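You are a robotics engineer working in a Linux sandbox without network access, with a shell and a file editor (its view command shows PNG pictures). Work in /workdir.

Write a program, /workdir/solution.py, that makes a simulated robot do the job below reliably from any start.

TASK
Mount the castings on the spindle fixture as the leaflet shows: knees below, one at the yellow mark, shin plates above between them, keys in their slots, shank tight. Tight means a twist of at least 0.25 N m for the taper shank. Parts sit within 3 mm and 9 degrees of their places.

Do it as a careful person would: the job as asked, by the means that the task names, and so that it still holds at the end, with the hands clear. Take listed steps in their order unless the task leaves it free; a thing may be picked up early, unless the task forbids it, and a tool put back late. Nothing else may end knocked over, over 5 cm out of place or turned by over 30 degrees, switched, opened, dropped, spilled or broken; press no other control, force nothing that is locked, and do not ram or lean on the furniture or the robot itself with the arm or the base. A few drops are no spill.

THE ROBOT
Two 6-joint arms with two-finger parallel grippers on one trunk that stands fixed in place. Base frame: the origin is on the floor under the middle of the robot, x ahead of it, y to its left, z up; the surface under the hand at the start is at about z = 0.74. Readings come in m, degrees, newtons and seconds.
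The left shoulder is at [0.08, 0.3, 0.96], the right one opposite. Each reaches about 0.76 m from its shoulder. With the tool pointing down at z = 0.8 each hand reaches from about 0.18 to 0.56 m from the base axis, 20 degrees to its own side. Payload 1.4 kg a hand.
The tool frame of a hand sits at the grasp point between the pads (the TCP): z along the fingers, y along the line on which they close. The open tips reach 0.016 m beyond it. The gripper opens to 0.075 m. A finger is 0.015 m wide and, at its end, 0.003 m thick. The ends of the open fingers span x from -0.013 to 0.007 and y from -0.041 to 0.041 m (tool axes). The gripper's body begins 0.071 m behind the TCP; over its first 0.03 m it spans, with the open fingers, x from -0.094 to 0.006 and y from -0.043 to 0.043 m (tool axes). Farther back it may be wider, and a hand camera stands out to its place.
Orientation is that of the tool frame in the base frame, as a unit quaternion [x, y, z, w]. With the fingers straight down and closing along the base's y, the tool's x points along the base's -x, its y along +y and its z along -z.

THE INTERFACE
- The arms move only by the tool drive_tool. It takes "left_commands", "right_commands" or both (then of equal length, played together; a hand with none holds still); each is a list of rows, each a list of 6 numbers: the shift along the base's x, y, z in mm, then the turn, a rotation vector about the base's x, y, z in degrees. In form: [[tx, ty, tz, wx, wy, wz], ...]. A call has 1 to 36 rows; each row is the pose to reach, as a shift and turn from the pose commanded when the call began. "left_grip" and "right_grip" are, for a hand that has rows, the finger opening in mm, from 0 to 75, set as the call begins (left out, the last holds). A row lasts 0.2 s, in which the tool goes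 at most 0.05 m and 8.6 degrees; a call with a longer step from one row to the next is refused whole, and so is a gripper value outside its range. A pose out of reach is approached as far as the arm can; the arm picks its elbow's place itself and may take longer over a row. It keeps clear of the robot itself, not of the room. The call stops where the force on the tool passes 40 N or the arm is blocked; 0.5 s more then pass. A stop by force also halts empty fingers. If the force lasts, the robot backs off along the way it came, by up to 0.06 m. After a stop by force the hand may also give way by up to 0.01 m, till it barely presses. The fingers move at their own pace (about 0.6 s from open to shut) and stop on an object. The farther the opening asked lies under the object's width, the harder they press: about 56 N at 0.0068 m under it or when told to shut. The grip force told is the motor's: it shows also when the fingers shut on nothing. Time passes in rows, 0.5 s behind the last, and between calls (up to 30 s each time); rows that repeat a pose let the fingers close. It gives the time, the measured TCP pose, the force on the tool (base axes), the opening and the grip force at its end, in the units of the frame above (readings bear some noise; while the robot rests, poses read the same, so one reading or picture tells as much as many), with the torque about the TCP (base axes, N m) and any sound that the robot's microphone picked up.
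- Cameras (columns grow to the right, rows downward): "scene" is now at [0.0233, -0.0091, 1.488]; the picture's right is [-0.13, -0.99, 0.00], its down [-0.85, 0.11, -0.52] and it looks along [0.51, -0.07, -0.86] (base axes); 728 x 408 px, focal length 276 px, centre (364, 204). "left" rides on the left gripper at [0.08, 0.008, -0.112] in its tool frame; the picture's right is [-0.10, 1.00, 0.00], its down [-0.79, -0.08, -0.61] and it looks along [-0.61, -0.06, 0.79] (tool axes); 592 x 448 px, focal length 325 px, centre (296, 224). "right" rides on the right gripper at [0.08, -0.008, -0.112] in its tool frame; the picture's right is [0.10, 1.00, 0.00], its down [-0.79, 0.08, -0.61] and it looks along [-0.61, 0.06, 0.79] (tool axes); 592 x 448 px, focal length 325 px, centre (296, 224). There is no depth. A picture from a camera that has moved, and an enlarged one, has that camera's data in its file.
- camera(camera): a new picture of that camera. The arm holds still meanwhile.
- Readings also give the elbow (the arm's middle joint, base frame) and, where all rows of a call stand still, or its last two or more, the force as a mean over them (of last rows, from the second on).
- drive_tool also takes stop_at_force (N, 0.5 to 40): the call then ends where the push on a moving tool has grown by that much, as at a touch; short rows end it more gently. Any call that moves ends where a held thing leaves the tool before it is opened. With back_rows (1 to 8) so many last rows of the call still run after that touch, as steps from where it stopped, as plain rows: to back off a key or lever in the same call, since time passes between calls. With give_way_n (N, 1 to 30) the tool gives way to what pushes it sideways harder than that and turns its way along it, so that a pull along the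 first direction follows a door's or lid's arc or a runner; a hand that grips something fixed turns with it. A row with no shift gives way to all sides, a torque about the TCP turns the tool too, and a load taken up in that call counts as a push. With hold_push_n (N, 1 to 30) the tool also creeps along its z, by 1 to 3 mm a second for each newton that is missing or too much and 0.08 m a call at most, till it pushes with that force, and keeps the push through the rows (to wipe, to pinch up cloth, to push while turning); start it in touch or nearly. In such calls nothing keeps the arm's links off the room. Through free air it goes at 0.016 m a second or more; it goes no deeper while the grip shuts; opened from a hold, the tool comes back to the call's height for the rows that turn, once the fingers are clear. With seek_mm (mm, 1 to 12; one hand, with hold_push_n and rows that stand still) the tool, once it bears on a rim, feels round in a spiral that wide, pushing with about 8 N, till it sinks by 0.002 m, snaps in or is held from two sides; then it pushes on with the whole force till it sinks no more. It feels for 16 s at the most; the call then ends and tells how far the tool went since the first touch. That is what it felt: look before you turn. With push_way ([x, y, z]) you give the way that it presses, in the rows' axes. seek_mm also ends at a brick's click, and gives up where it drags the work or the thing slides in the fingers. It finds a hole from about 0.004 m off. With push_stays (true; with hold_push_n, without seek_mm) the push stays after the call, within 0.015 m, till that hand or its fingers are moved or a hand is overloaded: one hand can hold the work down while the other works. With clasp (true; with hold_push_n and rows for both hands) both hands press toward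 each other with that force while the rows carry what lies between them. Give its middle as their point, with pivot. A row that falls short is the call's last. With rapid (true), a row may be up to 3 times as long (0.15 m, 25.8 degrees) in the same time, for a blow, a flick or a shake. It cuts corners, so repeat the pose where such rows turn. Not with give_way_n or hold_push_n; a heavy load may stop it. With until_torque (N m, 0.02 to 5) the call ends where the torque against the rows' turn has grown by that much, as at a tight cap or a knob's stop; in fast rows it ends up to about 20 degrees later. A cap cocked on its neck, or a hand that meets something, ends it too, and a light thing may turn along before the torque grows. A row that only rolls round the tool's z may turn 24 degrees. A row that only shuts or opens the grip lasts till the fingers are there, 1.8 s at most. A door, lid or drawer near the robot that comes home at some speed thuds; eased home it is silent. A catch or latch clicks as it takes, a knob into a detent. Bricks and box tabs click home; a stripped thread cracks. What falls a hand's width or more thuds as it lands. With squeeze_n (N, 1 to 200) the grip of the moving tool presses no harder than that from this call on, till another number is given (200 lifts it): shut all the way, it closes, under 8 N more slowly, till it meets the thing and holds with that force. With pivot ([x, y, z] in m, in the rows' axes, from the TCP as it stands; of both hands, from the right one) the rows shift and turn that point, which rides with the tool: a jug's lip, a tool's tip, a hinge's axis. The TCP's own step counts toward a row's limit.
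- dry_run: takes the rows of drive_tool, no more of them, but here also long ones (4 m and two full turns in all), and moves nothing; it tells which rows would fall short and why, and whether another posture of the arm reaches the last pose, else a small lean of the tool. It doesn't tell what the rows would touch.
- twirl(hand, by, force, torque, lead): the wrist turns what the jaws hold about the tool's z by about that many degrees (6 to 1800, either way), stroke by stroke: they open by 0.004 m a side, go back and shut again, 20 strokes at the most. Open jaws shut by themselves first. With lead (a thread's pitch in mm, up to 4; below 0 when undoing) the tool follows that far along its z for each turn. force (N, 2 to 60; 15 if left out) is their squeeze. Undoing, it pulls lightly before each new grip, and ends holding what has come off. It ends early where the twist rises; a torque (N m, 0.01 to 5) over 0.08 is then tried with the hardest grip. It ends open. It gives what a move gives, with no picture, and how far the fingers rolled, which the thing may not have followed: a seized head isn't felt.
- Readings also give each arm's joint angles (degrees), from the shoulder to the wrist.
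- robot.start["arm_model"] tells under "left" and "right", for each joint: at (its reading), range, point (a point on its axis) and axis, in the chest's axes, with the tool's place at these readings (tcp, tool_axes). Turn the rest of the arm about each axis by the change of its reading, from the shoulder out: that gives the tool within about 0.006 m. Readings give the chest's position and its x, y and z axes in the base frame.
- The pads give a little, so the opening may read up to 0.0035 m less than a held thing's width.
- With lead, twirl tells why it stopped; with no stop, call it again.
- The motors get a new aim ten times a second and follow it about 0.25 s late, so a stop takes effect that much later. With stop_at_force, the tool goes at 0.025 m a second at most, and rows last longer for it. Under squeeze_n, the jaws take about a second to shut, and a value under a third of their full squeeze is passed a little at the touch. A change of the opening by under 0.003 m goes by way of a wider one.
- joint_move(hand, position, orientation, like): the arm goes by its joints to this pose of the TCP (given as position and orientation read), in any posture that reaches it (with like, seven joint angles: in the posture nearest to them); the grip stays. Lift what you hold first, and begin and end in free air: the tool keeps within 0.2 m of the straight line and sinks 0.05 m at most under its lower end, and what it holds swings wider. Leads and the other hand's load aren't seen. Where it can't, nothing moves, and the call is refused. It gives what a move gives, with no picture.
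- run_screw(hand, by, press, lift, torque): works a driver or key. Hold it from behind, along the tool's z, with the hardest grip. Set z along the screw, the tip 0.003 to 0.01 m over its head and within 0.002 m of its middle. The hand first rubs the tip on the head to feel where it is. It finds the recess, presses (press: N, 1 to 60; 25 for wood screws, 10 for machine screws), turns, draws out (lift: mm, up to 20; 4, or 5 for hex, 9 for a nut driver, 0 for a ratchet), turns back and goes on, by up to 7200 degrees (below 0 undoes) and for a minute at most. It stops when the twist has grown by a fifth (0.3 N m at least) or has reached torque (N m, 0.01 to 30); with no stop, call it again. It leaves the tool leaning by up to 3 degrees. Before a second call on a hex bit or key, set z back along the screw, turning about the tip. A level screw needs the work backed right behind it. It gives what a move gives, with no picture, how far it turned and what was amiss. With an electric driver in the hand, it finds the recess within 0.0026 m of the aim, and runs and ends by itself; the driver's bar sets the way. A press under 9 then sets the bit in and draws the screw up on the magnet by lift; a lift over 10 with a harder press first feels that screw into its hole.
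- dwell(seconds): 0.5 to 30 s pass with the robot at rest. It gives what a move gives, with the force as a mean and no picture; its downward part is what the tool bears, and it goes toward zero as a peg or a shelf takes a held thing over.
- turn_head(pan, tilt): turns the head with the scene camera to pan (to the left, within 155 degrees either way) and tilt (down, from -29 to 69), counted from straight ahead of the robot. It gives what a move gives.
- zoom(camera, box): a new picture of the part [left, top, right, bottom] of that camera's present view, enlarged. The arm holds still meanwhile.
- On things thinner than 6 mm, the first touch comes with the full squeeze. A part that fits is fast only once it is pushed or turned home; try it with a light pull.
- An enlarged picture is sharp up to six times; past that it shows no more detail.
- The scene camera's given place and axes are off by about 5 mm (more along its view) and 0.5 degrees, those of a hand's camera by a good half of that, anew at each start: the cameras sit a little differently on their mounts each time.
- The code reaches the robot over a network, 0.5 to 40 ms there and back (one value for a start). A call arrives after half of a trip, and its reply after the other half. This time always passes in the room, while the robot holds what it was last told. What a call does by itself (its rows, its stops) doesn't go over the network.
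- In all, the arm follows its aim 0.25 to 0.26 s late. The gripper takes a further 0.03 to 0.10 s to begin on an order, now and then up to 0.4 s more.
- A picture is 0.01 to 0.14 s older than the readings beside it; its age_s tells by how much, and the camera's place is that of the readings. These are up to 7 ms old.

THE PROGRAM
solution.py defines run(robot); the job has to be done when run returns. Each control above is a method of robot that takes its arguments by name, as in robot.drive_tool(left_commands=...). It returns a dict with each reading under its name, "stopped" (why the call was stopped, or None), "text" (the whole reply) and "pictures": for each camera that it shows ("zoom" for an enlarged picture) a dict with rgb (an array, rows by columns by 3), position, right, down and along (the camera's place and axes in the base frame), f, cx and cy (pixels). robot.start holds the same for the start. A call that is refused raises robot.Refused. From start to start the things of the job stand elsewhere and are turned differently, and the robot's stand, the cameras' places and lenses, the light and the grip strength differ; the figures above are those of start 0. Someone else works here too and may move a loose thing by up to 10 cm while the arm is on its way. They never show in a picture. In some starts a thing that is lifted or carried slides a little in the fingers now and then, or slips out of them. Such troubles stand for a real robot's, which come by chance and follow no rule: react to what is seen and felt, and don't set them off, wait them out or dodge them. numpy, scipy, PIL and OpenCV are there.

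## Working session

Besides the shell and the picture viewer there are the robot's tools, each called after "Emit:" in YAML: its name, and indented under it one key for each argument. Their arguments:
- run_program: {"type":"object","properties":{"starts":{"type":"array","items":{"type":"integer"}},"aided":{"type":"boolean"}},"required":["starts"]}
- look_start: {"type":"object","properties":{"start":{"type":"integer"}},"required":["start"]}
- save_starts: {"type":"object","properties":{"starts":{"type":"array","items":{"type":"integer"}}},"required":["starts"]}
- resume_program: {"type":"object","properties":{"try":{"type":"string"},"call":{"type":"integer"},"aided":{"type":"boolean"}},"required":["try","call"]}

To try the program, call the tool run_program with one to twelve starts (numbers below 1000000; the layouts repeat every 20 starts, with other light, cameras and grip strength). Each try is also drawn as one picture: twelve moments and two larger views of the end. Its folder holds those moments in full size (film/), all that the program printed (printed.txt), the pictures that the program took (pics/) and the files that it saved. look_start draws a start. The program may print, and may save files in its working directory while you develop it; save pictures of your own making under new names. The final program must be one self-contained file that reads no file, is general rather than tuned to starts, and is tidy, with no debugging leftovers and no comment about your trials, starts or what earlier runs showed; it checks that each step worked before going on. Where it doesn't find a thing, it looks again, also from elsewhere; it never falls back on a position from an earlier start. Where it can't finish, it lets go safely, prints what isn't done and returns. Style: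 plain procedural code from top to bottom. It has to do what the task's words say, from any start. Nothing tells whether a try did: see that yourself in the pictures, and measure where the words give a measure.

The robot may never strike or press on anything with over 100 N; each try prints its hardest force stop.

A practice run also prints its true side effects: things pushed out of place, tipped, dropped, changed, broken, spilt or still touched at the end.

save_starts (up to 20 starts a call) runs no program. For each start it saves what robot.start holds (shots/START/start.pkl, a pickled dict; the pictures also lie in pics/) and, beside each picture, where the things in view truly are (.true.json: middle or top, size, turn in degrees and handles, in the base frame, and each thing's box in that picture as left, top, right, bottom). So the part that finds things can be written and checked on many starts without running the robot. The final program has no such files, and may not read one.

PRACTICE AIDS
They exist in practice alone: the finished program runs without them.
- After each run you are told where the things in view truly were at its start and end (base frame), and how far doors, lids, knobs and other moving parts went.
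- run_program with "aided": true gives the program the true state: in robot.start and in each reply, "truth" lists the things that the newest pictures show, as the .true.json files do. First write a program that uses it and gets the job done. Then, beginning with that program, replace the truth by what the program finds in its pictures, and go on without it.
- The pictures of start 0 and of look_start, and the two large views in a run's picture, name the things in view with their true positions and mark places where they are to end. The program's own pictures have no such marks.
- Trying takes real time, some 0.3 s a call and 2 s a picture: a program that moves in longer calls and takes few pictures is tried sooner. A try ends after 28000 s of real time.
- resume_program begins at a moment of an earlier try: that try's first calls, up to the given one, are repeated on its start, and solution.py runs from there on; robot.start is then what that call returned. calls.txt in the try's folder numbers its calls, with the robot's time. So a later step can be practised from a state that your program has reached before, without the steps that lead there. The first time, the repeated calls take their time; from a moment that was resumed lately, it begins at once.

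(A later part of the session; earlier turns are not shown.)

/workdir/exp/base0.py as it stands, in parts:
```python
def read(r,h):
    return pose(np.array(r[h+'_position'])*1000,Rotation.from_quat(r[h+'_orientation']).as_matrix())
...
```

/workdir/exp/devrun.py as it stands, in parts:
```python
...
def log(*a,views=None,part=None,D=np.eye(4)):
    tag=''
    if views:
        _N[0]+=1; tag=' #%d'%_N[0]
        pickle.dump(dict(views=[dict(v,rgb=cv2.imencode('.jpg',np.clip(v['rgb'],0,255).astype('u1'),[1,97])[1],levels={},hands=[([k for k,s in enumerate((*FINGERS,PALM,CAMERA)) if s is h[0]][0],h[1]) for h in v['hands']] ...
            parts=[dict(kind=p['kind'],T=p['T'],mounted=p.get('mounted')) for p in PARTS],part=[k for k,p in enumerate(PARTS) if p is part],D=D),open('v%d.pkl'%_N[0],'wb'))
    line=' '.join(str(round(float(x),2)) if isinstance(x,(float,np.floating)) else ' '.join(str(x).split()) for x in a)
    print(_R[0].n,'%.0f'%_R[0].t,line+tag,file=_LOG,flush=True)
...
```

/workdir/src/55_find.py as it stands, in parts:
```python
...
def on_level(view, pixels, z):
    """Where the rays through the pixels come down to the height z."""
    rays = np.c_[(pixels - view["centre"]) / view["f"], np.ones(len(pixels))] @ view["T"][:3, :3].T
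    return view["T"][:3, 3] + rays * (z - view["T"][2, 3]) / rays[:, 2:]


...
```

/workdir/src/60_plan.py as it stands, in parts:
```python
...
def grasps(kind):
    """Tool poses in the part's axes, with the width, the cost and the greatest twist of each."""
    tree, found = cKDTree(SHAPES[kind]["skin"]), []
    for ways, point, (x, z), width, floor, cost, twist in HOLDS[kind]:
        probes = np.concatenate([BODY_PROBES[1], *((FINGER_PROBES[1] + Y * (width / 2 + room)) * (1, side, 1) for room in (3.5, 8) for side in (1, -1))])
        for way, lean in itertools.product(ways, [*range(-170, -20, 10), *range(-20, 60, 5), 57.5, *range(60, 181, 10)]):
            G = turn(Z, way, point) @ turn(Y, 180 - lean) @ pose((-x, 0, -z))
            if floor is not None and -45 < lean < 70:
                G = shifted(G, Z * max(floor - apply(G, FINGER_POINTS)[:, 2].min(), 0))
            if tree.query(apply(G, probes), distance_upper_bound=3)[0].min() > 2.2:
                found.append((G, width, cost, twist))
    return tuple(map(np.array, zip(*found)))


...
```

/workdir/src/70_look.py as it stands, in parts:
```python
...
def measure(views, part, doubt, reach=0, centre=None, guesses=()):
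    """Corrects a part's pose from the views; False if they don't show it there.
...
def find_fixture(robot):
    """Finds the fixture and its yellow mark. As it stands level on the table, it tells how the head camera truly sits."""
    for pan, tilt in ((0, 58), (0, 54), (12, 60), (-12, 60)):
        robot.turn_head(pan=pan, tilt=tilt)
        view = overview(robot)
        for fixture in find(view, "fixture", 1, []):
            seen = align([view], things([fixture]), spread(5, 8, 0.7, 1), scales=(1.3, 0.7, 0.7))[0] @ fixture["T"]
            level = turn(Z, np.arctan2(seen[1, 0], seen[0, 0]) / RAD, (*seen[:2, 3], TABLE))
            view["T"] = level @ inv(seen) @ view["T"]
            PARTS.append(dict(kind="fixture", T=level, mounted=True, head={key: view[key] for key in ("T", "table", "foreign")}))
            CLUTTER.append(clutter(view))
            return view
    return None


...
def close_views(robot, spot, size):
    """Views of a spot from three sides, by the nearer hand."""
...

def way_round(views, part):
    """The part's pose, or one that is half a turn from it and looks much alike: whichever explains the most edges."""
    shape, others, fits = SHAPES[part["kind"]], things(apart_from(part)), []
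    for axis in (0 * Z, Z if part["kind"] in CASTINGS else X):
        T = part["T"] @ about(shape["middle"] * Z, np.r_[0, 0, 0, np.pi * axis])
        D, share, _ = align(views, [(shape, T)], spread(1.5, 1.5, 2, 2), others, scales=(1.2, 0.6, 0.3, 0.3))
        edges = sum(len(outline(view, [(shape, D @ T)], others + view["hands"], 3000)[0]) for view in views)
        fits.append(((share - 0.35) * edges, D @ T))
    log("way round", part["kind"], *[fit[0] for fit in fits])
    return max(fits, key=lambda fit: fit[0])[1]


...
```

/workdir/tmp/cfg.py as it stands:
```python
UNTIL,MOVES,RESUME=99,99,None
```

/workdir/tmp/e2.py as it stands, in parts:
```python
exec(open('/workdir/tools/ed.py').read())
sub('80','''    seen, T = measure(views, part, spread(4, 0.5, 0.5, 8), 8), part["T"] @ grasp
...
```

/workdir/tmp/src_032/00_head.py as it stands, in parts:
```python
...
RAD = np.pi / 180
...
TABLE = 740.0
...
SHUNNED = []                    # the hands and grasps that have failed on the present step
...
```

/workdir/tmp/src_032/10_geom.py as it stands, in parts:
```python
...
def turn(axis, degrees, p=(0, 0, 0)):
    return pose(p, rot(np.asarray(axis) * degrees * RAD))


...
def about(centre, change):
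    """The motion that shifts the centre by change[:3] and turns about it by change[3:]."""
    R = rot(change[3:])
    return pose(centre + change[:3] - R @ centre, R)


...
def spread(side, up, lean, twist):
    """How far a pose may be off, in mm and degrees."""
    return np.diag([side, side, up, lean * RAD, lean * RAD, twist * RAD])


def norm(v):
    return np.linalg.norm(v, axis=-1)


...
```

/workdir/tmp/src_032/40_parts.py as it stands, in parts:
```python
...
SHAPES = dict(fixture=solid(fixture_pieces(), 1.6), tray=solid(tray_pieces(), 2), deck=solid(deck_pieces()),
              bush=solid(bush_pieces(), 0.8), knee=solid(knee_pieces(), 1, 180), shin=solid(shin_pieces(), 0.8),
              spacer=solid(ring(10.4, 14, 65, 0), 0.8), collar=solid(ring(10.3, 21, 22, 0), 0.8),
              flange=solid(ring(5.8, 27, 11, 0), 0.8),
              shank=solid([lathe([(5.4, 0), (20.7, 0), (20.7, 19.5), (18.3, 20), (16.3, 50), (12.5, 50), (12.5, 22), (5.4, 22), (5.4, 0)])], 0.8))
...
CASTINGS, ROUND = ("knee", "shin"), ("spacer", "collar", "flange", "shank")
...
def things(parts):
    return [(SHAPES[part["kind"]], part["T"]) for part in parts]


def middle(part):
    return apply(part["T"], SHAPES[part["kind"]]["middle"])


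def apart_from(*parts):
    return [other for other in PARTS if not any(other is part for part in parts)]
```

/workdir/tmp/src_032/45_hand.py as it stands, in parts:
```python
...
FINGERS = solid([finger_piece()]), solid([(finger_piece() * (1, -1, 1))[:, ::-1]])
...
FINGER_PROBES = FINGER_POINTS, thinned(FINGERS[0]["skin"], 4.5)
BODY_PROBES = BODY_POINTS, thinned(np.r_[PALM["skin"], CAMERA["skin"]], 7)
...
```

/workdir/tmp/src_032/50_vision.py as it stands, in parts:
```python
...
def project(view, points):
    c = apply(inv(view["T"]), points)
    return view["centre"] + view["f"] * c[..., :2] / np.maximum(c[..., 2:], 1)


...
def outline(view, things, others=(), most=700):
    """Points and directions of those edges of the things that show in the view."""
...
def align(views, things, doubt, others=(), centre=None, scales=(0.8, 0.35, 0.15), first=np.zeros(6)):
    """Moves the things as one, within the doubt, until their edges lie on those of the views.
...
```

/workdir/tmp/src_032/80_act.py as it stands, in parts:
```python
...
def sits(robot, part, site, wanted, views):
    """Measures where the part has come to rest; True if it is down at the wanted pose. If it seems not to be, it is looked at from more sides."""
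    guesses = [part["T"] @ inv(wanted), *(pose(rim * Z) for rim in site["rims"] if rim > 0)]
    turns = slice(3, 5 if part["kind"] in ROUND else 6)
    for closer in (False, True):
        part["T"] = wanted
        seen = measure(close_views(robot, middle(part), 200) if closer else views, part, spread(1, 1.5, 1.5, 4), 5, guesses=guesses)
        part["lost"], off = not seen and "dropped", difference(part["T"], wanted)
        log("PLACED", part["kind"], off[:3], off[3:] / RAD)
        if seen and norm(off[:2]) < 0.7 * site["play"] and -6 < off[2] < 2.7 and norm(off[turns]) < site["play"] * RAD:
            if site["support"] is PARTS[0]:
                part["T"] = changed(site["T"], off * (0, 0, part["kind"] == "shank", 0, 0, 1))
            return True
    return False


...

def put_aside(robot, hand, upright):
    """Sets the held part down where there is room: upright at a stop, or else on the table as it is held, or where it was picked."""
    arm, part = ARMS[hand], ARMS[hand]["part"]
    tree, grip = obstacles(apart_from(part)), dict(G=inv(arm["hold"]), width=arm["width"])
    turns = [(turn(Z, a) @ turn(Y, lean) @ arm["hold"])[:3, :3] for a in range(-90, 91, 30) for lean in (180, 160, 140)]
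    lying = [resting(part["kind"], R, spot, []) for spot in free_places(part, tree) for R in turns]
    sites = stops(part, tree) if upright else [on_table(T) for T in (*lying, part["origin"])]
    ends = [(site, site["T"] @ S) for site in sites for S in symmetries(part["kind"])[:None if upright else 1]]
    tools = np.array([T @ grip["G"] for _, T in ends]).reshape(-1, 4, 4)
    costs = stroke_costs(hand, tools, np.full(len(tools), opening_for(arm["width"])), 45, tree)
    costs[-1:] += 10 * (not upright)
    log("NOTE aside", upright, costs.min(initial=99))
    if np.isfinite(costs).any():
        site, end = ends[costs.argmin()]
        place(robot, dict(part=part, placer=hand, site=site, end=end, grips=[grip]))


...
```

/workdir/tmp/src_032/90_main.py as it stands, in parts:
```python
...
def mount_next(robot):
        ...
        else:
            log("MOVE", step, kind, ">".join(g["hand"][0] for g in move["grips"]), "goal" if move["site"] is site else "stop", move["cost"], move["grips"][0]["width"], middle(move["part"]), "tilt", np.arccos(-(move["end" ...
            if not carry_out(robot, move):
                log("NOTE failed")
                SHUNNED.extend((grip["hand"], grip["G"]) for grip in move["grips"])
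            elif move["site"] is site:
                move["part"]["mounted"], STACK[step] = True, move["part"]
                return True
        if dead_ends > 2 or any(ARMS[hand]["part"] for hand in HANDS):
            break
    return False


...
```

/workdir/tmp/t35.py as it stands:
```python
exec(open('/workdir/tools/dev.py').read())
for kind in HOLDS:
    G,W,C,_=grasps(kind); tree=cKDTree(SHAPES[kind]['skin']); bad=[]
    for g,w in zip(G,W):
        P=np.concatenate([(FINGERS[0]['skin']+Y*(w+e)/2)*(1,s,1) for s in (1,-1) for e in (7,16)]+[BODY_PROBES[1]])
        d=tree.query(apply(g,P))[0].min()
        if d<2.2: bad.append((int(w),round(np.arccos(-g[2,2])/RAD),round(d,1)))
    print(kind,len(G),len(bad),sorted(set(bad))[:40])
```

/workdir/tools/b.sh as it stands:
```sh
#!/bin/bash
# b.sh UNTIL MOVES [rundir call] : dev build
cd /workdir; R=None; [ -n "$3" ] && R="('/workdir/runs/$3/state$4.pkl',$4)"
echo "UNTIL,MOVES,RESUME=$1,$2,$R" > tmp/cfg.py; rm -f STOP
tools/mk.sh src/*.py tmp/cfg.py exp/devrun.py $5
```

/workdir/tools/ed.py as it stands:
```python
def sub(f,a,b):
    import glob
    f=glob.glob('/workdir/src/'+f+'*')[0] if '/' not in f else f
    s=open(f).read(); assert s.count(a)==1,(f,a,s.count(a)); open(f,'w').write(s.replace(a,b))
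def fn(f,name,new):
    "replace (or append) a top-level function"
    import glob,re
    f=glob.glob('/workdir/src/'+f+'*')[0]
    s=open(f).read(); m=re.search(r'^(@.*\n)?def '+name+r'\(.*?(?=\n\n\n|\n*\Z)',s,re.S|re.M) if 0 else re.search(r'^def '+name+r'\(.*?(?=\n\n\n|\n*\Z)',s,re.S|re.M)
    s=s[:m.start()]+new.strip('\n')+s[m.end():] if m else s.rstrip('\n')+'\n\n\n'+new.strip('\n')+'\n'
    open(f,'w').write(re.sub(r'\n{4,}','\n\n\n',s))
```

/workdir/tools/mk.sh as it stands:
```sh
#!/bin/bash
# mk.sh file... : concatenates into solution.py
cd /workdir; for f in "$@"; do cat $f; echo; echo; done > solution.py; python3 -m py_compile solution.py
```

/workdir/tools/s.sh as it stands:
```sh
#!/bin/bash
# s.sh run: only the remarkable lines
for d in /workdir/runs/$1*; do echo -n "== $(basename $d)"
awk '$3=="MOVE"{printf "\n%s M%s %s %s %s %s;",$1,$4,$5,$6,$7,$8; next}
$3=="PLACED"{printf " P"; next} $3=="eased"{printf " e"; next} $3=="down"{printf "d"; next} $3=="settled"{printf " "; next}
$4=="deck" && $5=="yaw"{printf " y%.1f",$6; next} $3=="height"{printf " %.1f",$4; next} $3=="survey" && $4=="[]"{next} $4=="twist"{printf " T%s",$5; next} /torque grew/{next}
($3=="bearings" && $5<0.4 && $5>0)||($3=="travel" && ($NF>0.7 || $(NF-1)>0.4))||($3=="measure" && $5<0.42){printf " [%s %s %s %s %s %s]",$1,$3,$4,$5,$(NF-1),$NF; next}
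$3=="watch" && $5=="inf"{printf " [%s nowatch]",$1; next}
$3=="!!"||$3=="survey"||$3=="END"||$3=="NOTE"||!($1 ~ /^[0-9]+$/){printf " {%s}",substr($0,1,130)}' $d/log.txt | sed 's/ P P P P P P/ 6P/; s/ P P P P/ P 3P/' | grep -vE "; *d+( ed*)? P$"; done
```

```bash
cd /workdir && python3 - <<'E'
exec(open('tools/ed.py').read())
sub('60','''        probes = np.concatenate([BODY_PROBES[1], *((FINGER_PROBES[1] + Y * (width / 2 + room)) * (1, side, 1) for room in (3.5, 8) for side in (1, -1))])
''','''        finger = np.concatenate([FINGERS[0]["skin"] + Y * (width / 2 + room) for room in (3.5, 8)])
        probes = np.r_[finger, finger * (1, -1, 1), BODY_PROBES[1]]
''')
sub('60','[0].min() > 2.2:','[0].min() > 2:')
fn('70','way_round','''
def way_round(views, part, lead=0):
    """The part's pose, or one that is half a turn from it and looks much alike, if that explains more edges by the given lead."""
    shape, others, fits = SHAPES[part["kind"]], things(apart_from(part)), []
    for axis, bonus in ((0 * Z, lead), (Z if part["kind"] in CASTINGS else X, 0)):
        T = part["T"] @ about(shape["middle"] * Z, np.r_[0, 0, 0, np.pi * axis])
        D, share, _ = align(views, [(shape, T)], spread(1.5, 1.5, 2, 2), others, scales=(1.2, 0.6, 0.3, 0.3))
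        edges = sum(len(outline(view, [(shape, D @ T)], others + view["hands"], 3000)[0]) for view in views)
        fits.append(((share - 0.35) * edges + bonus, D @ T))
    log("NOTE way round" if fits[1][0] > fits[0][0] - lead else "way round", part["kind"], *[fit[0] for fit in fits])
    return max(fits, key=lambda fit: fit[0])[1]
''')
sub('80','''        part["T"] = wanted
        seen = measure(close_views(robot, middle(part), 200) if closer else views, part, spread(1, 1.5, 1.5, 4), 5, guesses=guesses)
''','''        part["T"] = wanted
        views = close_views(robot, middle(part), 200) if closer else views
        seen = measure(views, part, spread(1, 1.5, 1.5, 4), 5, guesses=guesses)
        if seen and part["kind"] == "bush":
            part["T"] = way_round(views, part, 30)
''')
sub('70','''            level = turn(Z, np.arctan2(seen[1, 0], seen[0, 0]) / RAD, (*seen[:2, 3], TABLE))''','''            level = turn(Z, np.arctan2(seen[1, 0], seen[0, 0]) / RAD, on_level(view, project(view, seen[None, :3, 3]), TABLE)[0])''')
sub('80','''def put_aside(robot, hand, upright):
    """Sets the held part down where there is room: upright at a stop, or else on the table as it is held, or where it was picked."""''','''def put_aside(robot, hand, upright, tried=np.eye(4)):
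    """Sets the held part down, rather not where that was just tried: upright at a stop, or else on the table as it is held, or where it was picked."""''')
sub('80','''    costs[-1:] += 10 * (not upright)
''','''    costs += [6 * (norm(T[:3, 3] - tried[:3, 3]) < 20) for _, T in ends]
    costs[-1:] += 10 * (not upright)
''')
sub('80','put_aside(robot, hand, upright)\n','put_aside(robot, hand, upright, move["end"])\n')
sub('90','if dead_ends > 2 or any(','if dead_ends > 2 or len(SHUNNED) > 8 or any(')
E
cat tmp/plan.py; time timeout 100 python3 tmp/t35.py | cut -c1-100 | head -4
```

```text
exec(open('/workdir/tools/dev.py').read())
from multiprocessing import Pool
for h in HANDS: ARMS[h]=dict(error=np.zeros(33))
def f(n):
    _,P,C=pickle.load(open(f'tmp/lay{n}.pkl','rb')); PARTS[:]=P; CLUTTER[:]=[C]; STACK[:]=[None]*18; out=n+':'; t=time.time()
    if missing('knee') and os.path.exists(f'tmp/knee{n}.pkl'): PARTS.append(pickle.load(open(f'tmp/knee{n}.pkl','rb')))
    for _ in range(40):
        if all(STACK): break
        step=STACK.index(None); site=site_for(step); kind=ORDER[step]; m=best_move(kind,site)
        if m is None: out+=' NONE '+kind; break
        goal=m['site'] is site
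        if not goal or m['cost']>3 or m['part']['T'][2,2]<.9:
            out+=' | %d%s %s%s %.1f w%.0f tilt%.0f>%.0f %s'%(step,m['part']['kind'][:3],'>'.join(g['hand'][0] for g in m['grips']),'',m['cost'],m['grips'][0]['width'],np.arccos(-(m['grips'][0]['T']@m['grips'][0]['G'])[2,2])/RAD,np.arccos(-(m['end']@m['grips'][-1]['G'])[2,2])/RAD,'goal' if goal else (m['site']['support'] or dict(kind='table'))['kind'])
        m['part']['T']=m['end']
        if goal: m['part']['mounted']=True; STACK[step]=m['part']; m['part']['T']=site['T']
    return out+' (%.0fs)'%(time.time()-t)
for o in Pool(2).imap(f,sys.argv[1:]): print(o)
deck 101 1 [(33, 150, np.float64(2.1))]
bush 540 0 []
knee 498 11 [(10, 60, np.float64(2.2)), (10, 70, np.float64(2.1)), (10, 80, np.float64(2.1)), (10, 1
shin 323 14 [(10, 50, np.float64(2.1)), (10, 50, np.float64(2.2)), (10, 60, np.float64(2.2)), (10, 7
real	0m7.275s
user	0m7.208s
sys	0m0.040s
```

```bash
cd /workdir && timeout 570 python3 tmp/plan.py 0 1 2 3 4 5 6 7 8 9 10 11 13 15 16 17 2>&1 | cut -c1-420 | head -20
```

```text
(no output)
```

```bash
cd /workdir && pkill -f tmp/plan.py; timeout 400 python3 -u tmp/plan.py 8 2 10 3 2>&1 | cut -c1-520 | head -20
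```

```text
8: | 1bus l 6.2 w24 tilt35>35 table | 1bus r 11.0 w31 tilt50>50 table | 4kne l 5.5 w48 tilt5>5 bush (81s)
2: | 4kne l 4.4 w51 tilt40>40 bush | 5kne r 5.7 w51 tilt60>60 bush | 6kne l 14.9 w51 tilt47>30 tray | 6kne l 4.9 w48 tilt45>45 goal | 11bus l 28.2 w19 tilt58>58 goal | 12shi l 3.7 w59 tilt58>58 bush (64s)
10: | 0dec r 3.5 w33 tilt35>35 goal | 1bus r 6.5 w19 tilt55>55 goal | 4kne r 4.7 w51 tilt55>55 bush | 5kne l 4.4 w51 tilt35>35 bush | 12shi l 3.4 w37 tilt30>30 bush (68s)
3: | 1bus l 6.5 w19 tilt35>35 table | 4kne l 7.6 w51 tilt30>30 bush | 4kne r 4.4 w51 tilt35>35 bush | 5kne l 3.2 w48 tilt30>30 goal | 11bus l 5.3 w19 tilt50>50 goal | 12shi l 3.2 w37 tilt20>20 bush (90s)
```

```bash
cd /workdir && cp -r src tmp/src_033 && tools/b.sh 99 99 "" ""
```

```text
(no output)
```

Emit:
run_program:
  starts: [69,88,108,109,60,63,65,67,76,74]
  aided: true

```text
start 69: the program ran to its end; ended at 1284 s after 734 calls; force stops 0; side effects: none; picture: runs/033_start69/film.png
truly, at the start (base frame, m): star deck middle [0.484, -0.276, 0.752], turned 0.0 degrees; socket bush middle [0.394, 0.114, 0.757], turned 167.0 degrees; small knee casting middle [0.649, 0.261, 0.781], turned -104.0 degrees; socket bush middle [0.481, 0.286, 0.757], turned -150.0 degrees; small knee casting middle [0.641, 0.176, 0.781], turned -96.0 degrees; socket bush middle [0.349, 0.065, 0.757], turned 68.0 degrees; small knee casting middle [0.634, 0.091, 0.781], turned -88.0 degrees; star deck middle [0.494, -0.52, 0.752], turned 55.0 degrees; socket bush middle [0.35, 0.263, 0.757], turned -11.0 degrees; small shin plate middle [0.572, 0.291, 0.77], turned 65.0 degrees; socket bush middle [0.48, 0.17, 0.757], turned -88.0 degrees; small shin plate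 middle [0.561, 0.182, 0.77], turned -96.0 degrees; socket bush middle [0.45, 0.216, 0.757], turned -33.0 degrees; small shin plate middle [0.554, 0.098, 0.77], turned -88.0 degrees; spacer tube middle [0.605, -0.006, 0.772], turned 169.0 degrees; collar middle [0.339, -0.254, 0.751], turned -103.0 degrees
truly, at the end (base frame, m): star deck middle [0.511, -0.05, 0.872], turned 91.0 degrees; socket bush middle [0.532, 0.008, 0.791], turned 150.0 degrees; small knee casting middle [0.533, -0.109, 0.819], turned 31.0 degrees; socket bush middle [0.465, -0.11, 0.881], turned 151.0 degrees; small knee casting middle [0.533, 0.009, 0.819], turned 149.0 degrees; socket bush middle [0.532, -0.109, 0.791], turned 30.0 degrees; small knee casting middle [0.428, -0.05, 0.819], turned -89.0 degrees; star deck middle [0.504, -0.062, 0.782], turned 30.0 degrees; socket bush middle [0.566, -0.049, 0.881], turned -89.0 degrees; small shin plate middle [0.568, -0.049, 0.898], turned 90.0 degrees; socket bush middle [0.463, 0.008, 0.881], turned -149.0 degrees; small shin plate middle [0.463, 0.009, 0.898], turned -149.0 degrees; socket bush middle [0.43, -0.05, 0.791], turned -90.0 degrees; small shin plate middle [0.465, -0.111, 0.898], turned -28.0 degrees; spacer tube middle [0.498, -0.05, 0.827], turned 116.0 degrees; collar middle [0.499, -0.05, 0.896], turned -87.0 degrees
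stack 18

start 88: the program ran to its end; ended at 1277 s after 724 calls; force stops 0; side effects: none; picture: runs/033_start88/film.png
truly, at the start (base frame, m): star deck middle [0.551, -0.25, 0.752], turned -101.0 degrees; socket bush middle [0.354, 0.388, 0.757], turned 38.0 degrees; small knee casting middle [0.564, 0.357, 0.781], turned -109.0 degrees; socket bush middle [0.371, 0.034, 0.757], turned 34.0 degrees; small knee casting middle [0.549, 0.273, 0.781], turned -101.0 degrees; socket bush middle [0.638, -0.015, 0.757], turned -110.0 degrees; small knee casting middle [0.534, 0.189, 0.781], turned -93.0 degrees; star deck middle [0.416, -0.455, 0.752], turned 174.0 degrees; socket bush middle [0.428, 0.497, 0.757], turned -18.0 degrees; small shin plate middle [0.465, 0.361, 0.77], turned 158.0 degrees; socket bush middle [0.307, 0.085, 0.757], turned 121.0 degrees; small shin plate middle [0.47, 0.287, 0.77], turned -101.0 degrees; socket bush middle [0.615, 0.081, 0.757], turned -121.0 degrees; small shin plate middle [0.455, 0.203, 0.77], turned -93.0 degrees; spacer tube middle [0.585, -0.1, 0.772], turned 176.0 degrees; collar middle [0.378, -0.11, 0.751], turned 155.0 degrees
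truly, at the end (base frame, m): star deck middle [0.485, 0.0, 0.782], turned -90.0 degrees; socket bush middle [0.464, -0.059, 0.881], turned -30.0 degrees; small knee casting middle [0.533, 0.06, 0.819], turned 150.0 degrees; socket bush middle [0.531, -0.059, 0.791], turned 30.0 degrees; small knee casting middle [0.429, 0.0, 0.819], turned -89.0 degrees; socket bush middle [0.532, 0.059, 0.791], turned -30.0 degrees; small knee casting middle [0.532, -0.06, 0.819], turned 30.0 degrees; star deck middle [0.491, 0.012, 0.872], turned -150.0 degrees; socket bush middle [0.464, 0.059, 0.881], turned -149.0 degrees; small shin plate middle [0.568, 0.0, 0.898], turned 90.0 degrees; socket bush middle [0.43, 0.0, 0.791], turned 90.0 degrees; small shin plate middle [0.464, -0.061, 0.898], turned -30.0 degrees; socket bush middle [0.566, 0.0, 0.881], turned -90.0 degrees; small shin plate middle [0.462, 0.06, 0.898], turned -148.0 degrees; spacer tube middle [0.498, 0.001, 0.827], turned 159.0 degrees; collar middle [0.498, 0.0, 0.896], turned 155.0 degrees
stack 18

start 108: the program ran to its end; ended at 1461 s after 816 calls; force stops 0; side effects: none; picture: runs/033_start108/film.png
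truly, at the start (base frame, m): star deck middle [0.551, -0.25, 0.752], turned -101.0 degrees; socket bush middle [0.354, 0.388, 0.757], turned 38.0 degrees; small knee casting middle [0.564, 0.357, 0.781], turned -109.0 degrees; socket bush middle [0.371, 0.034, 0.757], turned 34.0 degrees; small knee casting middle [0.549, 0.273, 0.781], turned -101.0 degrees; socket bush middle [0.638, -0.015, 0.757], turned -110.0 degrees; small knee casting middle [0.534, 0.189, 0.781], turned -93.0 degrees; star deck middle [0.416, -0.455, 0.752], turned 174.0 degrees; socket bush middle [0.428, 0.497, 0.757], turned -18.0 degrees; small shin plate middle [0.465, 0.361, 0.77], turned 158.0 degrees; socket bush middle [0.307, 0.085, 0.757], turned 121.0 degrees; small shin plate middle [0.47, 0.287, 0.77], turned -101.0 degrees; socket bush middle [0.615, 0.081, 0.757], turned -121.0 degrees; small shin plate middle [0.455, 0.203, 0.77], turned -93.0 degrees; spacer tube middle [0.585, -0.1, 0.772], turned 176.0 degrees; collar middle [0.378, -0.11, 0.751], turned 155.0 degrees
truly, at the end (base frame, m): star deck middle [0.485, 0.0, 0.782], turned -89.0 degrees; socket bush middle [0.43, -0.002, 0.791], turned -89.0 degrees; small knee casting middle [0.532, 0.061, 0.819], turned 151.0 degrees; socket bush middle [0.533, -0.058, 0.791], turned 31.0 degrees; small knee casting middle [0.535, -0.059, 0.819], turned 32.0 degrees; socket bush middle [0.566, -0.001, 0.881], turned -90.0 degrees; small knee casting middle [0.428, -0.002, 0.819], turned -89.0 degrees; star deck middle [0.491, 0.012, 0.872], turned -150.0 degrees; socket bush middle [0.463, -0.059, 0.881], turned -29.0 degrees; small shin plate middle [0.568, -0.001, 0.898], turned 90.0 degrees; socket bush middle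 [0.531, 0.06, 0.791], turned 151.0 degrees; small shin plate middle [0.464, 0.06, 0.898], turned -150.0 degrees; socket bush middle [0.464, 0.059, 0.881], turned -150.0 degrees; small shin plate middle [0.463, -0.06, 0.898], turned -28.0 degrees; spacer tube middle [0.498, 0.001, 0.827], turned 142.0 degrees; collar middle [0.498, 0.0, 0.896], turned 153.0 degrees
stack 18

start 109: the program ran to its end; ended at 1277 s after 742 calls; force stops 0; side effects: none; picture: runs/033_start109/film.png
truly, at the start (base frame, m): star deck middle [0.484, -0.276, 0.752], turned 0.0 degrees; socket bush middle [0.394, 0.114, 0.757], turned 167.0 degrees; small knee casting middle [0.649, 0.261, 0.781], turned -104.0 degrees; socket bush middle [0.481, 0.286, 0.757], turned -150.0 degrees; small knee casting middle [0.641, 0.176, 0.781], turned -96.0 degrees; socket bush middle [0.349, 0.065, 0.757], turned 68.0 degrees; small knee casting middle [0.634, 0.091, 0.781], turned -88.0 degrees; star deck middle [0.494, -0.52, 0.752], turned 55.0 degrees; socket bush middle [0.35, 0.263, 0.757], turned -11.0 degrees; small shin plate middle [0.572, 0.291, 0.77], turned 65.0 degrees; socket bush middle [0.48, 0.17, 0.757], turned -88.0 degrees; small shin plate middle [0.561, 0.182, 0.77], turned -96.0 degrees; socket bush middle [0.45, 0.216, 0.757], turned -33.0 degrees; small shin plate middle [0.554, 0.098, 0.77], turned -88.0 degrees; spacer tube middle [0.605, -0.006, 0.772], turned 169.0 degrees; collar middle [0.339, -0.254, 0.751], turned -103.0 degrees
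truly, at the end (base frame, m): star deck middle [0.511, -0.05, 0.872], turned 90.0 degrees; socket bush middle [0.533, 0.008, 0.791], turned 149.0 degrees; small knee casting middle [0.534, 0.009, 0.819], turned 149.0 degrees; socket bush middle [0.464, -0.109, 0.881], turned 149.0 degrees; small knee casting middle [0.532, -0.111, 0.819], turned 29.0 degrees; socket bush middle [0.531, -0.11, 0.791], turned 29.0 degrees; small knee casting middle [0.429, -0.049, 0.819], turned -90.0 degrees; star deck middle [0.504, -0.062, 0.782], turned 29.0 degrees; socket bush middle [0.566, -0.051, 0.881], turned -90.0 degrees; small shin plate middle [0.568, -0.051, 0.898], turned 90.0 degrees; socket bush middle [0.464, 0.01, 0.881], turned -150.0 degrees; small shin plate middle [0.464, 0.011, 0.898], turned -151.0 degrees; socket bush middle [0.43, -0.048, 0.791], turned -91.0 degrees; small shin plate middle [0.464, -0.11, 0.898], turned -32.0 degrees; spacer tube middle [0.498, -0.05, 0.827], turned 119.0 degrees; collar middle [0.498, -0.05, 0.896], turned -88.0 degrees
stack 18

start 60: the program ran to its end; ended at 1484 s after 843 calls; force stops 1, the hardest at 40 N; side effects: none; picture: runs/033_start60/film.png
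truly, at the start (base frame, m): star deck middle [0.568, -0.209, 0.752], turned -88.0 degrees; socket bush middle [0.307, -0.024, 0.757], turned -69.0 degrees; small knee casting middle [0.55, 0.271, 0.78], turned -33.0 degrees; socket bush middle [0.606, 0.016, 0.757], turned 54.0 degrees; small knee casting middle [0.592, 0.23, 0.781], turned -89.0 degrees; socket bush middle [0.393, -0.11, 0.757], turned 143.0 degrees; small knee casting middle [0.592, 0.144, 0.781], turned -83.0 degrees; star deck middle [0.624, -0.462, 0.752], turned 99.0 degrees; socket bush middle [0.434, 0.271, 0.757], turned -43.0 degrees; small shin plate middle [0.511, 0.314, 0.77], turned -99.0 degrees; socket bush middle [0.48, 0.055, 0.757], turned 52.0 degrees; small shin plate middle [0.511, 0.229, 0.77], turned -80.0 degrees; socket bush middle [0.395, -0.17, 0.757], turned 162.0 degrees; small shin plate middle [0.512, 0.144, 0.77], turned -83.0 degrees; spacer tube middle [0.317, -0.126, 0.772], turned -148.0 degrees; collar middle [0.423, -0.252, 0.751], turned -154.0 degrees
truly, at the end (base frame, m): star deck middle [0.485, -0.1, 0.782], turned -90.0 degrees; small knee casting middle [0.428, -0.099, 0.819], turned -90.0 degrees; socket bush middle [0.567, -0.1, 0.881], turned 90.0 degrees; small knee casting middle [0.533, -0.04, 0.819], turned 151.0 degrees; socket bush middle [0.532, -0.159, 0.791], turned -150.0 degrees; small knee casting middle [0.533, -0.16, 0.819], turned 31.0 degrees; star deck middle [0.491, -0.089, 0.872], turned -150.0 degrees; socket bush middle [0.464, -0.159, 0.881], turned -30.0 degrees; small shin plate middle [0.568, -0.1, 0.898], turned 91.0 degrees; socket bush middle [0.464, -0.042, 0.881], turned 30.0 degrees; small shin plate middle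 [0.464, -0.041, 0.898], turned -150.0 degrees; socket bush middle [0.532, -0.041, 0.791], turned 150.0 degrees; small shin plate middle [0.464, -0.16, 0.898], turned -30.0 degrees; spacer tube middle [0.498, -0.101, 0.827], turned -132.0 degrees; collar middle [0.498, -0.1, 0.896], turned -128.0 degrees; rack flange middle [0.499, -0.1, 0.912], turned 117.0 degrees
stack 18

start 63: the program ran to its end; ended at 1299 s after 760 calls; force stops 0; side effects: none; picture: runs/033_start63/film.png
truly, at the start (base frame, m): star deck middle [0.524, -0.187, 0.752], turned 2.0 degrees; socket bush middle [0.313, 0.105, 0.757], turned 24.0 degrees; small knee casting middle [0.585, 0.395, 0.781], turned -99.0 degrees; socket bush middle [0.736, 0.272, 0.757], turned -166.0 degrees; small knee casting middle [0.585, 0.31, 0.781], turned -91.0 degrees; socket bush middle [0.601, 0.038, 0.757], turned 180.0 degrees; small knee casting middle [0.586, 0.225, 0.781], turned -83.0 degrees; star deck middle [0.6, -0.405, 0.752], turned -146.0 degrees; socket bush middle [0.353, 0.15, 0.757], turned 164.0 degrees; small shin plate middle [0.504, 0.394, 0.77], turned -99.0 degrees; socket bush middle [0.338, 0.03, 0.757], turned -114.0 degrees; small shin plate middle [0.505, 0.309, 0.77], turned -91.0 degrees; socket bush middle [0.333, -0.018, 0.757], turned -84.0 degrees; small shin plate middle [0.493, 0.2, 0.77], turned -153.0 degrees; spacer tube middle [0.652, -0.25, 0.772], turned 131.0 degrees; collar middle [0.377, -0.12, 0.751], turned 34.0 degrees
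truly, at the end (base frame, m): star deck middle [0.505, -0.011, 0.782], turned 30.0 degrees; socket bush middle [0.566, -0.002, 0.881], turned 88.0 degrees; small knee casting middle [0.533, 0.06, 0.819], turned 150.0 degrees; socket bush middle [0.466, 0.06, 0.881], turned -152.0 degrees; small knee casting middle [0.532, -0.06, 0.819], turned 30.0 degrees; socket bush middle [0.532, -0.059, 0.791], turned -150.0 degrees; small knee casting middle [0.428, 0.0, 0.819], turned -90.0 degrees; star deck middle [0.491, -0.011, 0.872], turned -32.0 degrees; socket bush middle [0.533, 0.059, 0.791], turned 150.0 degrees; small shin plate middle [0.465, 0.062, 0.898], turned -152.0 degrees; socket bush middle [0.462, -0.058, 0.881], turned 148.0 degrees; small shin plate middle [0.461, -0.059, 0.898], turned -32.0 degrees; socket bush middle [0.43, 0.0, 0.791], turned -90.0 degrees; small shin plate middle [0.568, -0.001, 0.898], turned 87.0 degrees; spacer tube middle [0.499, 0.0, 0.827], turned 157.0 degrees; collar middle [0.499, -0.001, 0.896], turned 20.0 degrees
stack 18

start 65: the program ran to its end; ended at 1243 s after 610 calls; force stops 0; side effects: none; picture: runs/033_start65/film.png
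truly, at the start (base frame, m): star deck middle [0.503, -0.275, 0.752], turned -23.0 degrees; socket bush middle [0.275, 0.339, 0.757], turned 156.0 degrees; small knee casting middle [0.575, 0.195, 0.781], turned -106.0 degrees; socket bush middle [0.348, -0.11, 0.757], turned -92.0 degrees; small knee casting middle [0.564, 0.11, 0.781], turned -98.0 degrees; socket bush middle [0.321, 0.083, 0.757], turned -122.0 degrees; small knee casting middle [0.455, 0.007, 0.781], turned -18.0 degrees; star deck middle [0.495, -0.459, 0.752], turned -180.0 degrees; socket bush middle [0.318, -0.052, 0.757], turned 11.0 degrees; small shin plate middle [0.495, 0.205, 0.77], turned -106.0 degrees; socket bush middle [0.373, 0.369, 0.757], turned 46.0 degrees; small shin plate middle [0.484, 0.12, 0.77], turned -98.0 degrees; socket bush middle [0.339, -0.166, 0.757], turned -129.0 degrees; small shin plate middle [0.474, 0.037, 0.77], turned -110.0 degrees; spacer tube middle [0.26, -0.167, 0.772], turned 139.0 degrees; rack flange middle [0.298, -0.412, 0.745], turned 96.0 degrees
truly, at the end (base frame, m): star deck middle [0.435, -0.1, 0.782], turned -90.0 degrees; socket bush middle [0.413, -0.042, 0.881], turned 31.0 degrees; small knee casting middle [0.482, -0.04, 0.819], turned 150.0 degrees; small knee casting middle [0.379, -0.1, 0.819], turned -91.0 degrees; small knee casting middle [0.483, -0.16, 0.819], turned 31.0 degrees; star deck middle [0.441, -0.089, 0.873], turned -149.0 degrees; socket bush middle [0.415, -0.16, 0.881], turned -28.0 degrees; small shin plate middle [0.415, -0.161, 0.898], turned -28.0 degrees; socket bush middle [0.516, -0.099, 0.881], turned -89.0 degrees; small shin plate middle [0.504, 0.109, 0.76], turned -36.0 degrees; small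 shin plate middle [0.517, -0.099, 0.898], turned 92.0 degrees; spacer tube middle [0.448, -0.1, 0.828], turned 167.0 degrees; collar middle [0.271, -0.553, 0.751], turned 99.0 degrees; rack flange middle [0.298, -0.412, 0.745], turned 96.0 degrees; taper shank middle [0.321, -0.289, 0.765], turned 103.0 degrees
Not mounted: shin, collar, flange, shank
Not done: the shank isn't tight.
stack 14

start 67: the program ran to its end; ended at 1463 s after 819 calls; force stops 0; side effects: none; picture: runs/033_start67/film.png
truly, at the start (base frame, m): star deck middle [0.651, -0.331, 0.752], turned -7.0 degrees; socket bush middle [0.357, 0.079, 0.757], turned -83.0 degrees; small knee casting middle [0.579, 0.268, 0.781], turned -95.0 degrees; socket bush middle [0.385, 0.162, 0.757], turned -157.0 degrees; small knee casting middle [0.585, 0.183, 0.781], turned -87.0 degrees; socket bush middle [0.435, -0.041, 0.757], turned -31.0 degrees; small knee casting middle [0.604, 0.108, 0.781], turned -38.0 degrees; star deck middle [0.622, -0.542, 0.752], turned -11.0 degrees; socket bush middle [0.416, 0.207, 0.757], turned -31.0 degrees; small shin plate middle [0.499, 0.263, 0.77], turned -95.0 degrees; socket bush middle [0.414, -0.142, 0.757], turned 176.0 degrees; small shin plate middle [0.505, 0.178, 0.77], turned -87.0 degrees; socket bush middle [0.38, -0.103, 0.757], turned -26.0 degrees; small shin plate middle [0.526, 0.073, 0.77], turned 95.0 degrees; spacer tube middle [0.499, -0.045, 0.772], turned 24.0 degrees; collar middle [0.472, -0.521, 0.751], turned -20.0 degrees
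truly, at the end (base frame, m): star deck middle [0.555, -0.161, 0.782], turned 31.0 degrees; socket bush middle [0.48, -0.151, 0.791], turned -89.0 degrees; small knee casting middle [0.582, -0.09, 0.819], turned 151.0 degrees; socket bush middle [0.583, -0.209, 0.791], turned -149.0 degrees; small knee casting middle [0.479, -0.151, 0.819], turned -90.0 degrees; small knee casting middle [0.583, -0.21, 0.819], turned 31.0 degrees; star deck middle [0.561, -0.15, 0.872], turned 88.0 degrees; socket bush middle [0.616, -0.152, 0.881], turned -92.0 degrees; small shin plate middle [0.511, -0.209, 0.898], turned -32.0 degrees; socket bush middle [0.516, -0.09, 0.881], turned -152.0 degrees; small shin plate middle [0.618, -0.153, 0.898], turned 88.0 degrees; socket bush middle [0.512, -0.208, 0.881], turned -32.0 degrees; small shin plate middle [0.516, -0.089, 0.898], turned -151.0 degrees; spacer tube middle [0.549, -0.15, 0.827], turned 40.0 degrees; collar middle [0.548, -0.15, 0.896], turned 40.0 degrees; rack flange middle [0.548, -0.15, 0.912], turned -17.0 degrees
stack 18

start 76: the program ran to its end; ended at 1736 s after 915 calls; force stops 0; side effects: none; picture: runs/033_start76/film.png
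truly, at the start (base frame, m): star deck middle [0.536, -0.215, 0.752], turned -109.0 degrees; socket bush middle [0.747, 0.17, 0.757], turned 100.0 degrees; small knee casting middle [0.576, 0.292, 0.781], turned -97.0 degrees; socket bush middle [0.415, 0.246, 0.757], turned -137.0 degrees; small knee casting middle [0.579, 0.207, 0.781], turned -89.0 degrees; socket bush middle [0.371, 0.085, 0.757], turned 92.0 degrees; small knee casting middle [0.61, 0.081, 0.767], turned 171.0 degrees; star deck middle [0.58, -0.481, 0.752], turned -153.0 degrees; socket bush middle [0.425, 0.119, 0.757], turned 117.0 degrees; small shin plate middle [0.496, 0.289, 0.77], turned -97.0 degrees; socket bush middle [0.39, 0.036, 0.757], turned 6.0 degrees; small shin plate middle [0.498, 0.204, 0.77], turned -89.0 degrees; socket bush middle [0.373, 0.175, 0.757], turned -175.0 degrees; small shin plate middle [0.497, 0.095, 0.77], turned 39.0 degrees; spacer tube middle [0.381, -0.351, 0.772], turned 56.0 degrees; collar middle [0.343, -0.031, 0.751], turned 21.0 degrees
truly, at the end (base frame, m): star deck middle [0.485, -0.05, 0.782], turned -90.0 degrees; socket bush middle [0.466, 0.01, 0.881], turned 29.0 degrees; small knee casting middle [0.429, -0.049, 0.819], turned -89.0 degrees; socket bush middle [0.532, -0.109, 0.791], turned -150.0 degrees; small knee casting middle [0.532, -0.11, 0.819], turned 30.0 degrees; socket bush middle [0.566, -0.051, 0.881], turned 89.0 degrees; small knee casting middle [0.533, 0.01, 0.819], turned 150.0 degrees; star deck middle [0.491, -0.061, 0.872], turned -31.0 degrees; socket bush middle [0.43, -0.049, 0.791], turned 90.0 degrees; small shin plate middle [0.465, 0.011, 0.898], turned -150.0 degrees; socket bush middle [0.463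, -0.108, 0.881], turned -32.0 degrees; small shin plate middle [0.462, -0.11, 0.898], turned -33.0 degrees; socket bush middle [0.532, 0.009, 0.791], turned 150.0 degrees; small shin plate middle [0.568, -0.051, 0.898], turned 89.0 degrees; spacer tube middle [0.499, -0.05, 0.827], turned 132.0 degrees; collar middle [0.499, -0.049, 0.896], turned 7.0 degrees
stack 18

start 74: the program ran to its end; ended at 2565 s after 1188 calls; force stops 0; side effects: none; picture: runs/033_start74/film.png
truly, at the start (base frame, m): star deck middle [0.575, -0.132, 0.752], turned -104.0 degrees; socket bush middle [0.317, 0.277, 0.757], turned 36.0 degrees; small knee casting middle [0.584, 0.407, 0.781], turned -81.0 degrees; socket bush middle [0.384, 0.462, 0.757], turned 16.0 degrees; small knee casting middle [0.611, 0.326, 0.781], turned -73.0 degrees; socket bush middle [0.389, 0.161, 0.757], turned -51.0 degrees; small knee casting middle [0.638, 0.245, 0.781], turned -65.0 degrees; star deck middle [0.592, -0.418, 0.752], turned -149.0 degrees; socket bush middle [0.508, 0.132, 0.757], turned -161.0 degrees; small shin plate middle [0.508, 0.382, 0.77], turned -81.0 degrees; socket bush middle [0.331, 0.397, 0.757], turned 64.0 degrees; small shin plate middle [0.535, 0.301, 0.77], turned -73.0 degrees; socket bush middle [0.311, 0.081, 0.757], turned 67.0 degrees; small shin plate middle [0.561, 0.22, 0.77], turned -65.0 degrees; spacer tube middle [0.27, -0.143, 0.772], turned -57.0 degrees; collar middle [0.373, -0.263, 0.751], turned 14.0 degrees
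truly, at the end (base frame, m): star deck middle [0.485, 0.0, 0.783], turned -90.0 degrees; socket bush middle [0.365, -0.102, 0.757], turned -134.0 degrees; small knee casting middle [0.531, -0.062, 0.818], turned 29.0 degrees; socket bush middle [0.532, 0.059, 0.792], turned -30.0 degrees; small knee casting middle [0.509, 0.259, 0.78], turned 70.0 degrees; socket bush middle [0.43, 0.0, 0.791], turned -90.0 degrees; small knee casting middle [0.638, 0.245, 0.781], turned -65.0 degrees; star deck middle [0.592, -0.418, 0.752], turned -149.0 degrees; socket bush middle [0.508, 0.132, 0.757], turned -161.0 degrees; small shin plate middle [0.508, 0.382, 0.77], turned -81.0 degrees; socket bush middle [0.361, 0.06, 0.757], turned -45.0 degrees; small shin plate middle [0.535, 0.301, 0.77], turned -73.0 degrees; small shin plate middle [0.561, 0.22, 0.77], turned -65.0 degrees; spacer tube middle [0.27, -0.143, 0.772], turned -57.0 degrees; collar middle [0.373, -0.263, 0.751], turned 14.0 degrees; rack flange middle [0.332, -0.022, 0.745], turned -119.0 degrees
Not mounted: bush, knee, knee, spacer, deck, bush, bush, bush, shin, shin, shin, collar, flange, shank
Not done: the shank isn't tight.
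stack 4
```

```bash
cd /workdir; tools/s.sh 033_start74 | cut -c1-420 | head -50
```

```text
== 033_start74
23 M0 deck l goal 2.68; dddd edddd eddd ed ed e P
207 M5 knee l goal 1.38; {213 439 !! drive_tool stopped in row 7 (left hand): the held thing left the tool; the commanded pose i []} {215 440 NOTE failed} P [219 measure bush 0.31 ] #33] P [229 measure bush 0.31 -1.4] #34] P 3P {241 489 survey [('knee', 1), ('bush', 1)] #38} {250 505 NOTE way round knee -105.76 -54.92} {250 505 NOTE hunt knee [484.1 -63.1 773. ] 0.26 [513.6 -38.5 764.3] 0.23 #39} {258 545 NOTE way ro
446 M3 bush l goal 0.38; d ed ed e d ed ed e d ed ed e d ed ed e {507 1193 NOTE aside True 0.0}dd P {517 1205 NOTE failed}
517 M3 bush r goal 0.31; [520 measure bush 0.11 4.9] #71] {520 1217 NOTE failed} {527 1224 survey [('knee', 1), ('bush', 2)] #72} {536 1239 NOTE hunt knee [480.2 -67.1 773. ] 0.3 [470.9 -61.7 782.1] -0.01 #73} {546 1288 NOTE hunt knee [505.3 259.4 780.7] 0.6 [505.8 259.6 780.4] -0.86 #74} {556 1326 NOTE hunt bush [490. -68.8 757. ] 0.29 [493.3 -28.7 757.3] -0.14 #76} {566 1348 NOTE hunt bush [388.9 145.8 759.2] 0.53 
670 M3 bush l goal 0.44; d ed ed e d ed ed e d ed ed e d ed ed e {731 1649 NOTE aside True 0.01}d P {741 1665 NOTE failed}
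741 M3 bush r goal 0.49; d ed ed e d ed ed e d ed ed e d ed ed e {803 1801 NOTE aside True 0.0}dd P {813 1812 NOTE failed}
813 M3 bush l goal 0.31; d ed ed e d ed ed e d ed ed e d ed ed e {875 1944 NOTE aside True 0.0}dd P {885 1955 NOTE failed}
900 M3 bush r goal 0.63; d ed ed e d ed ed e d ed ed e d ed ed e {960 2113 NOTE aside True 0.0}dd P {971 2129 NOTE failed}
971 M3 bush r goal 2.29; d ed ed e d ed ed e d ed ed e d ed ed e {1031 2252 NOTE aside True 0.0}dd P {1040 2263 NOTE failed}
1040 M3 bush l goal 2.32; d ed ed e d ed ed e d ed ed e d ed ed e {1104 2396 NOTE aside True 0.01}dd P {1115 2413 NOTE failed}
1115 M3 bush l goal 2.31; d ed ed e d ed ed e d ed ed e d ed ed e {1177 2545 NOTE aside True 0.0}d P {1186 2556 NOTE failed} {1188 2566 END 4 real 4232.22 cpu 573.19}
```

```bash
cd /workdir && tools/s.sh 033_start65 | cut -c1-900 | head -30; tools/s.sh 033_start60 | cut -c1-500 | head -30
```

```text
== 033_start65 {9 8 survey [('knee', 1)] #1} {32 63 NOTE hunt knee [439.3 13.4 773. ] 0.63 [463.8 8.5 780.8] -0.96 #2}
32 M0 deck r goal 2.12; ddd eddddddd ed e P
95 M2 bush r stop 3.35; {104 239 NOTE swung [ 0.5 16.3 0.6] 20.0 28.25}dd P
163 M4 knee l>r goal 9.63; {171 367 NOTE failed} {178 373 survey [('knee', 1)] #25} {187 387 NOTE hunt knee [438.5 10.7 773. ] 0.61 [461.9 8.4 780.8] -0.97 #26}
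187 M4 knee l>r goal 9.36; {191 421 NOTE way out [ -9. -27. 22.] 172.3 1442.96} ddd P
268 M6 knee l goal 0.13; [276 travel right [ 0.0 0.79] dddd e y-2.2 y-2.0 y-1.0 y0.0 P 3P
366 M9 bush r goal 2.5; [366 travel right [318.9 0.0 0.92] [366 travel right [318.9 0.0 0.92] {367 722 !! drive_tool None []} [370 travel right [318.9 0.0 0.91] {371 727 !! drive_tool None []} [374 travel right [318.9 0.0 0.92] {375 732 !! drive_tool None []} {378 735 NOTE failed} P P P
456 M12 shin l stop 3.42; {463 886 NOTE tray 0.49 0.77} dd P
503 M13 shin r goal 0.44; {510 969 !! drive_tool stopped in row 7 (right hand): the held thing left the tool; the commanded pose []} {512 970 NOTE failed} 6P {524 990 survey [('shin', 1)] #89} {533 1002 NOTE hunt shin [371.7 -56. 762. ] 0.45 [378.5 -89.1 773.8] -0.67 #90} [533 measure shin 0.28 -4.4] #91] {543 1052 NOTE hunt shin [504.9 113.2 771. ] 0.65 [513.4 111.7 759.5] 0.3 #92}
543 M13 shin l goal 1.19; d edd P {566 1109 NOTE no move shin} {574 1123 survey [('shin', 1)] #98} {583 1133 NOTE hunt shin [372. -58.8 762. ] 0.59 [399.1 -86.8 740.8] -0.72 #99} {583 1133 NOTE no move shin} {590 1157 survey [('shin', 1)] #101} {599 1171 NOTE way round shin 37.64 48.93} {599 1171 NOTE hunt shin [372. -58.4 762. ] 0.48 [394.9 -86. 755.3] -0.71 #102} [599 measure shin 0.34 -0.3] #103] {609 1219 NOTE hunt shin [506.4 112.4 772.6] 0.63 [512.8 110.8 759.7] 0.28 #104} {609 1219 NOTE no move shin} {610 1243 END 14 real 1845.56 cpu 339.82}
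== 033_start60 {9 9 survey [('knee', 1)] #1} {32 66 NOTE hunt knee [548. 274.6 773. ] 0.64 [544.3 269.8 780.8] -0.95 #2}
80 M1 bush l stop 5.44; {89 197 NOTE swung [-0.2 9.7 0. ] 10.81 40.44}d P
168 M4 knee l stop 4.6; dd [191 measure knee 0.34 -1.7] #30] P P
200 M4 knee r goal 1.57; {207 417 !! drive_tool stopped in row 4 (right hand): the force on the tool passed its limit at 40 N (t []} {215 432 NOTE swung [ -2.8 -18.8 0.8] 16.37 15.46} dddd e P 3P
255 M5 knee r goal 2.21; dd ed edd P
283 M6 knee l>r goal 9.62; dddd y0.1 P 3P
391 M9 bush r goal 0.92; d ed e P
441 M11 bush l goal 0.41; d ed ed e P
541 M14 shin r goal 0.32; ddd y-1.4 y-1.3 y-0.2 6P P P
631 M17 shank r goal 0.03; d ed ed ed e d e {658 1209 NOTE start thread 22} P {665 1219 NOTE stroke right 29 55.0 -0.82} 181.4 180.9 180.3 179.6 179.1 178.5 178.0 177.3 176.7 T0.64 T0.38 T1.11 T0.4 176.2 T0.33 T0.78 T0.83 176.5 T0.4 T0.39 T0.9 T0.69 176.3 6P P {843 1484 END 18 real 2169.92 cpu 197.15}
```

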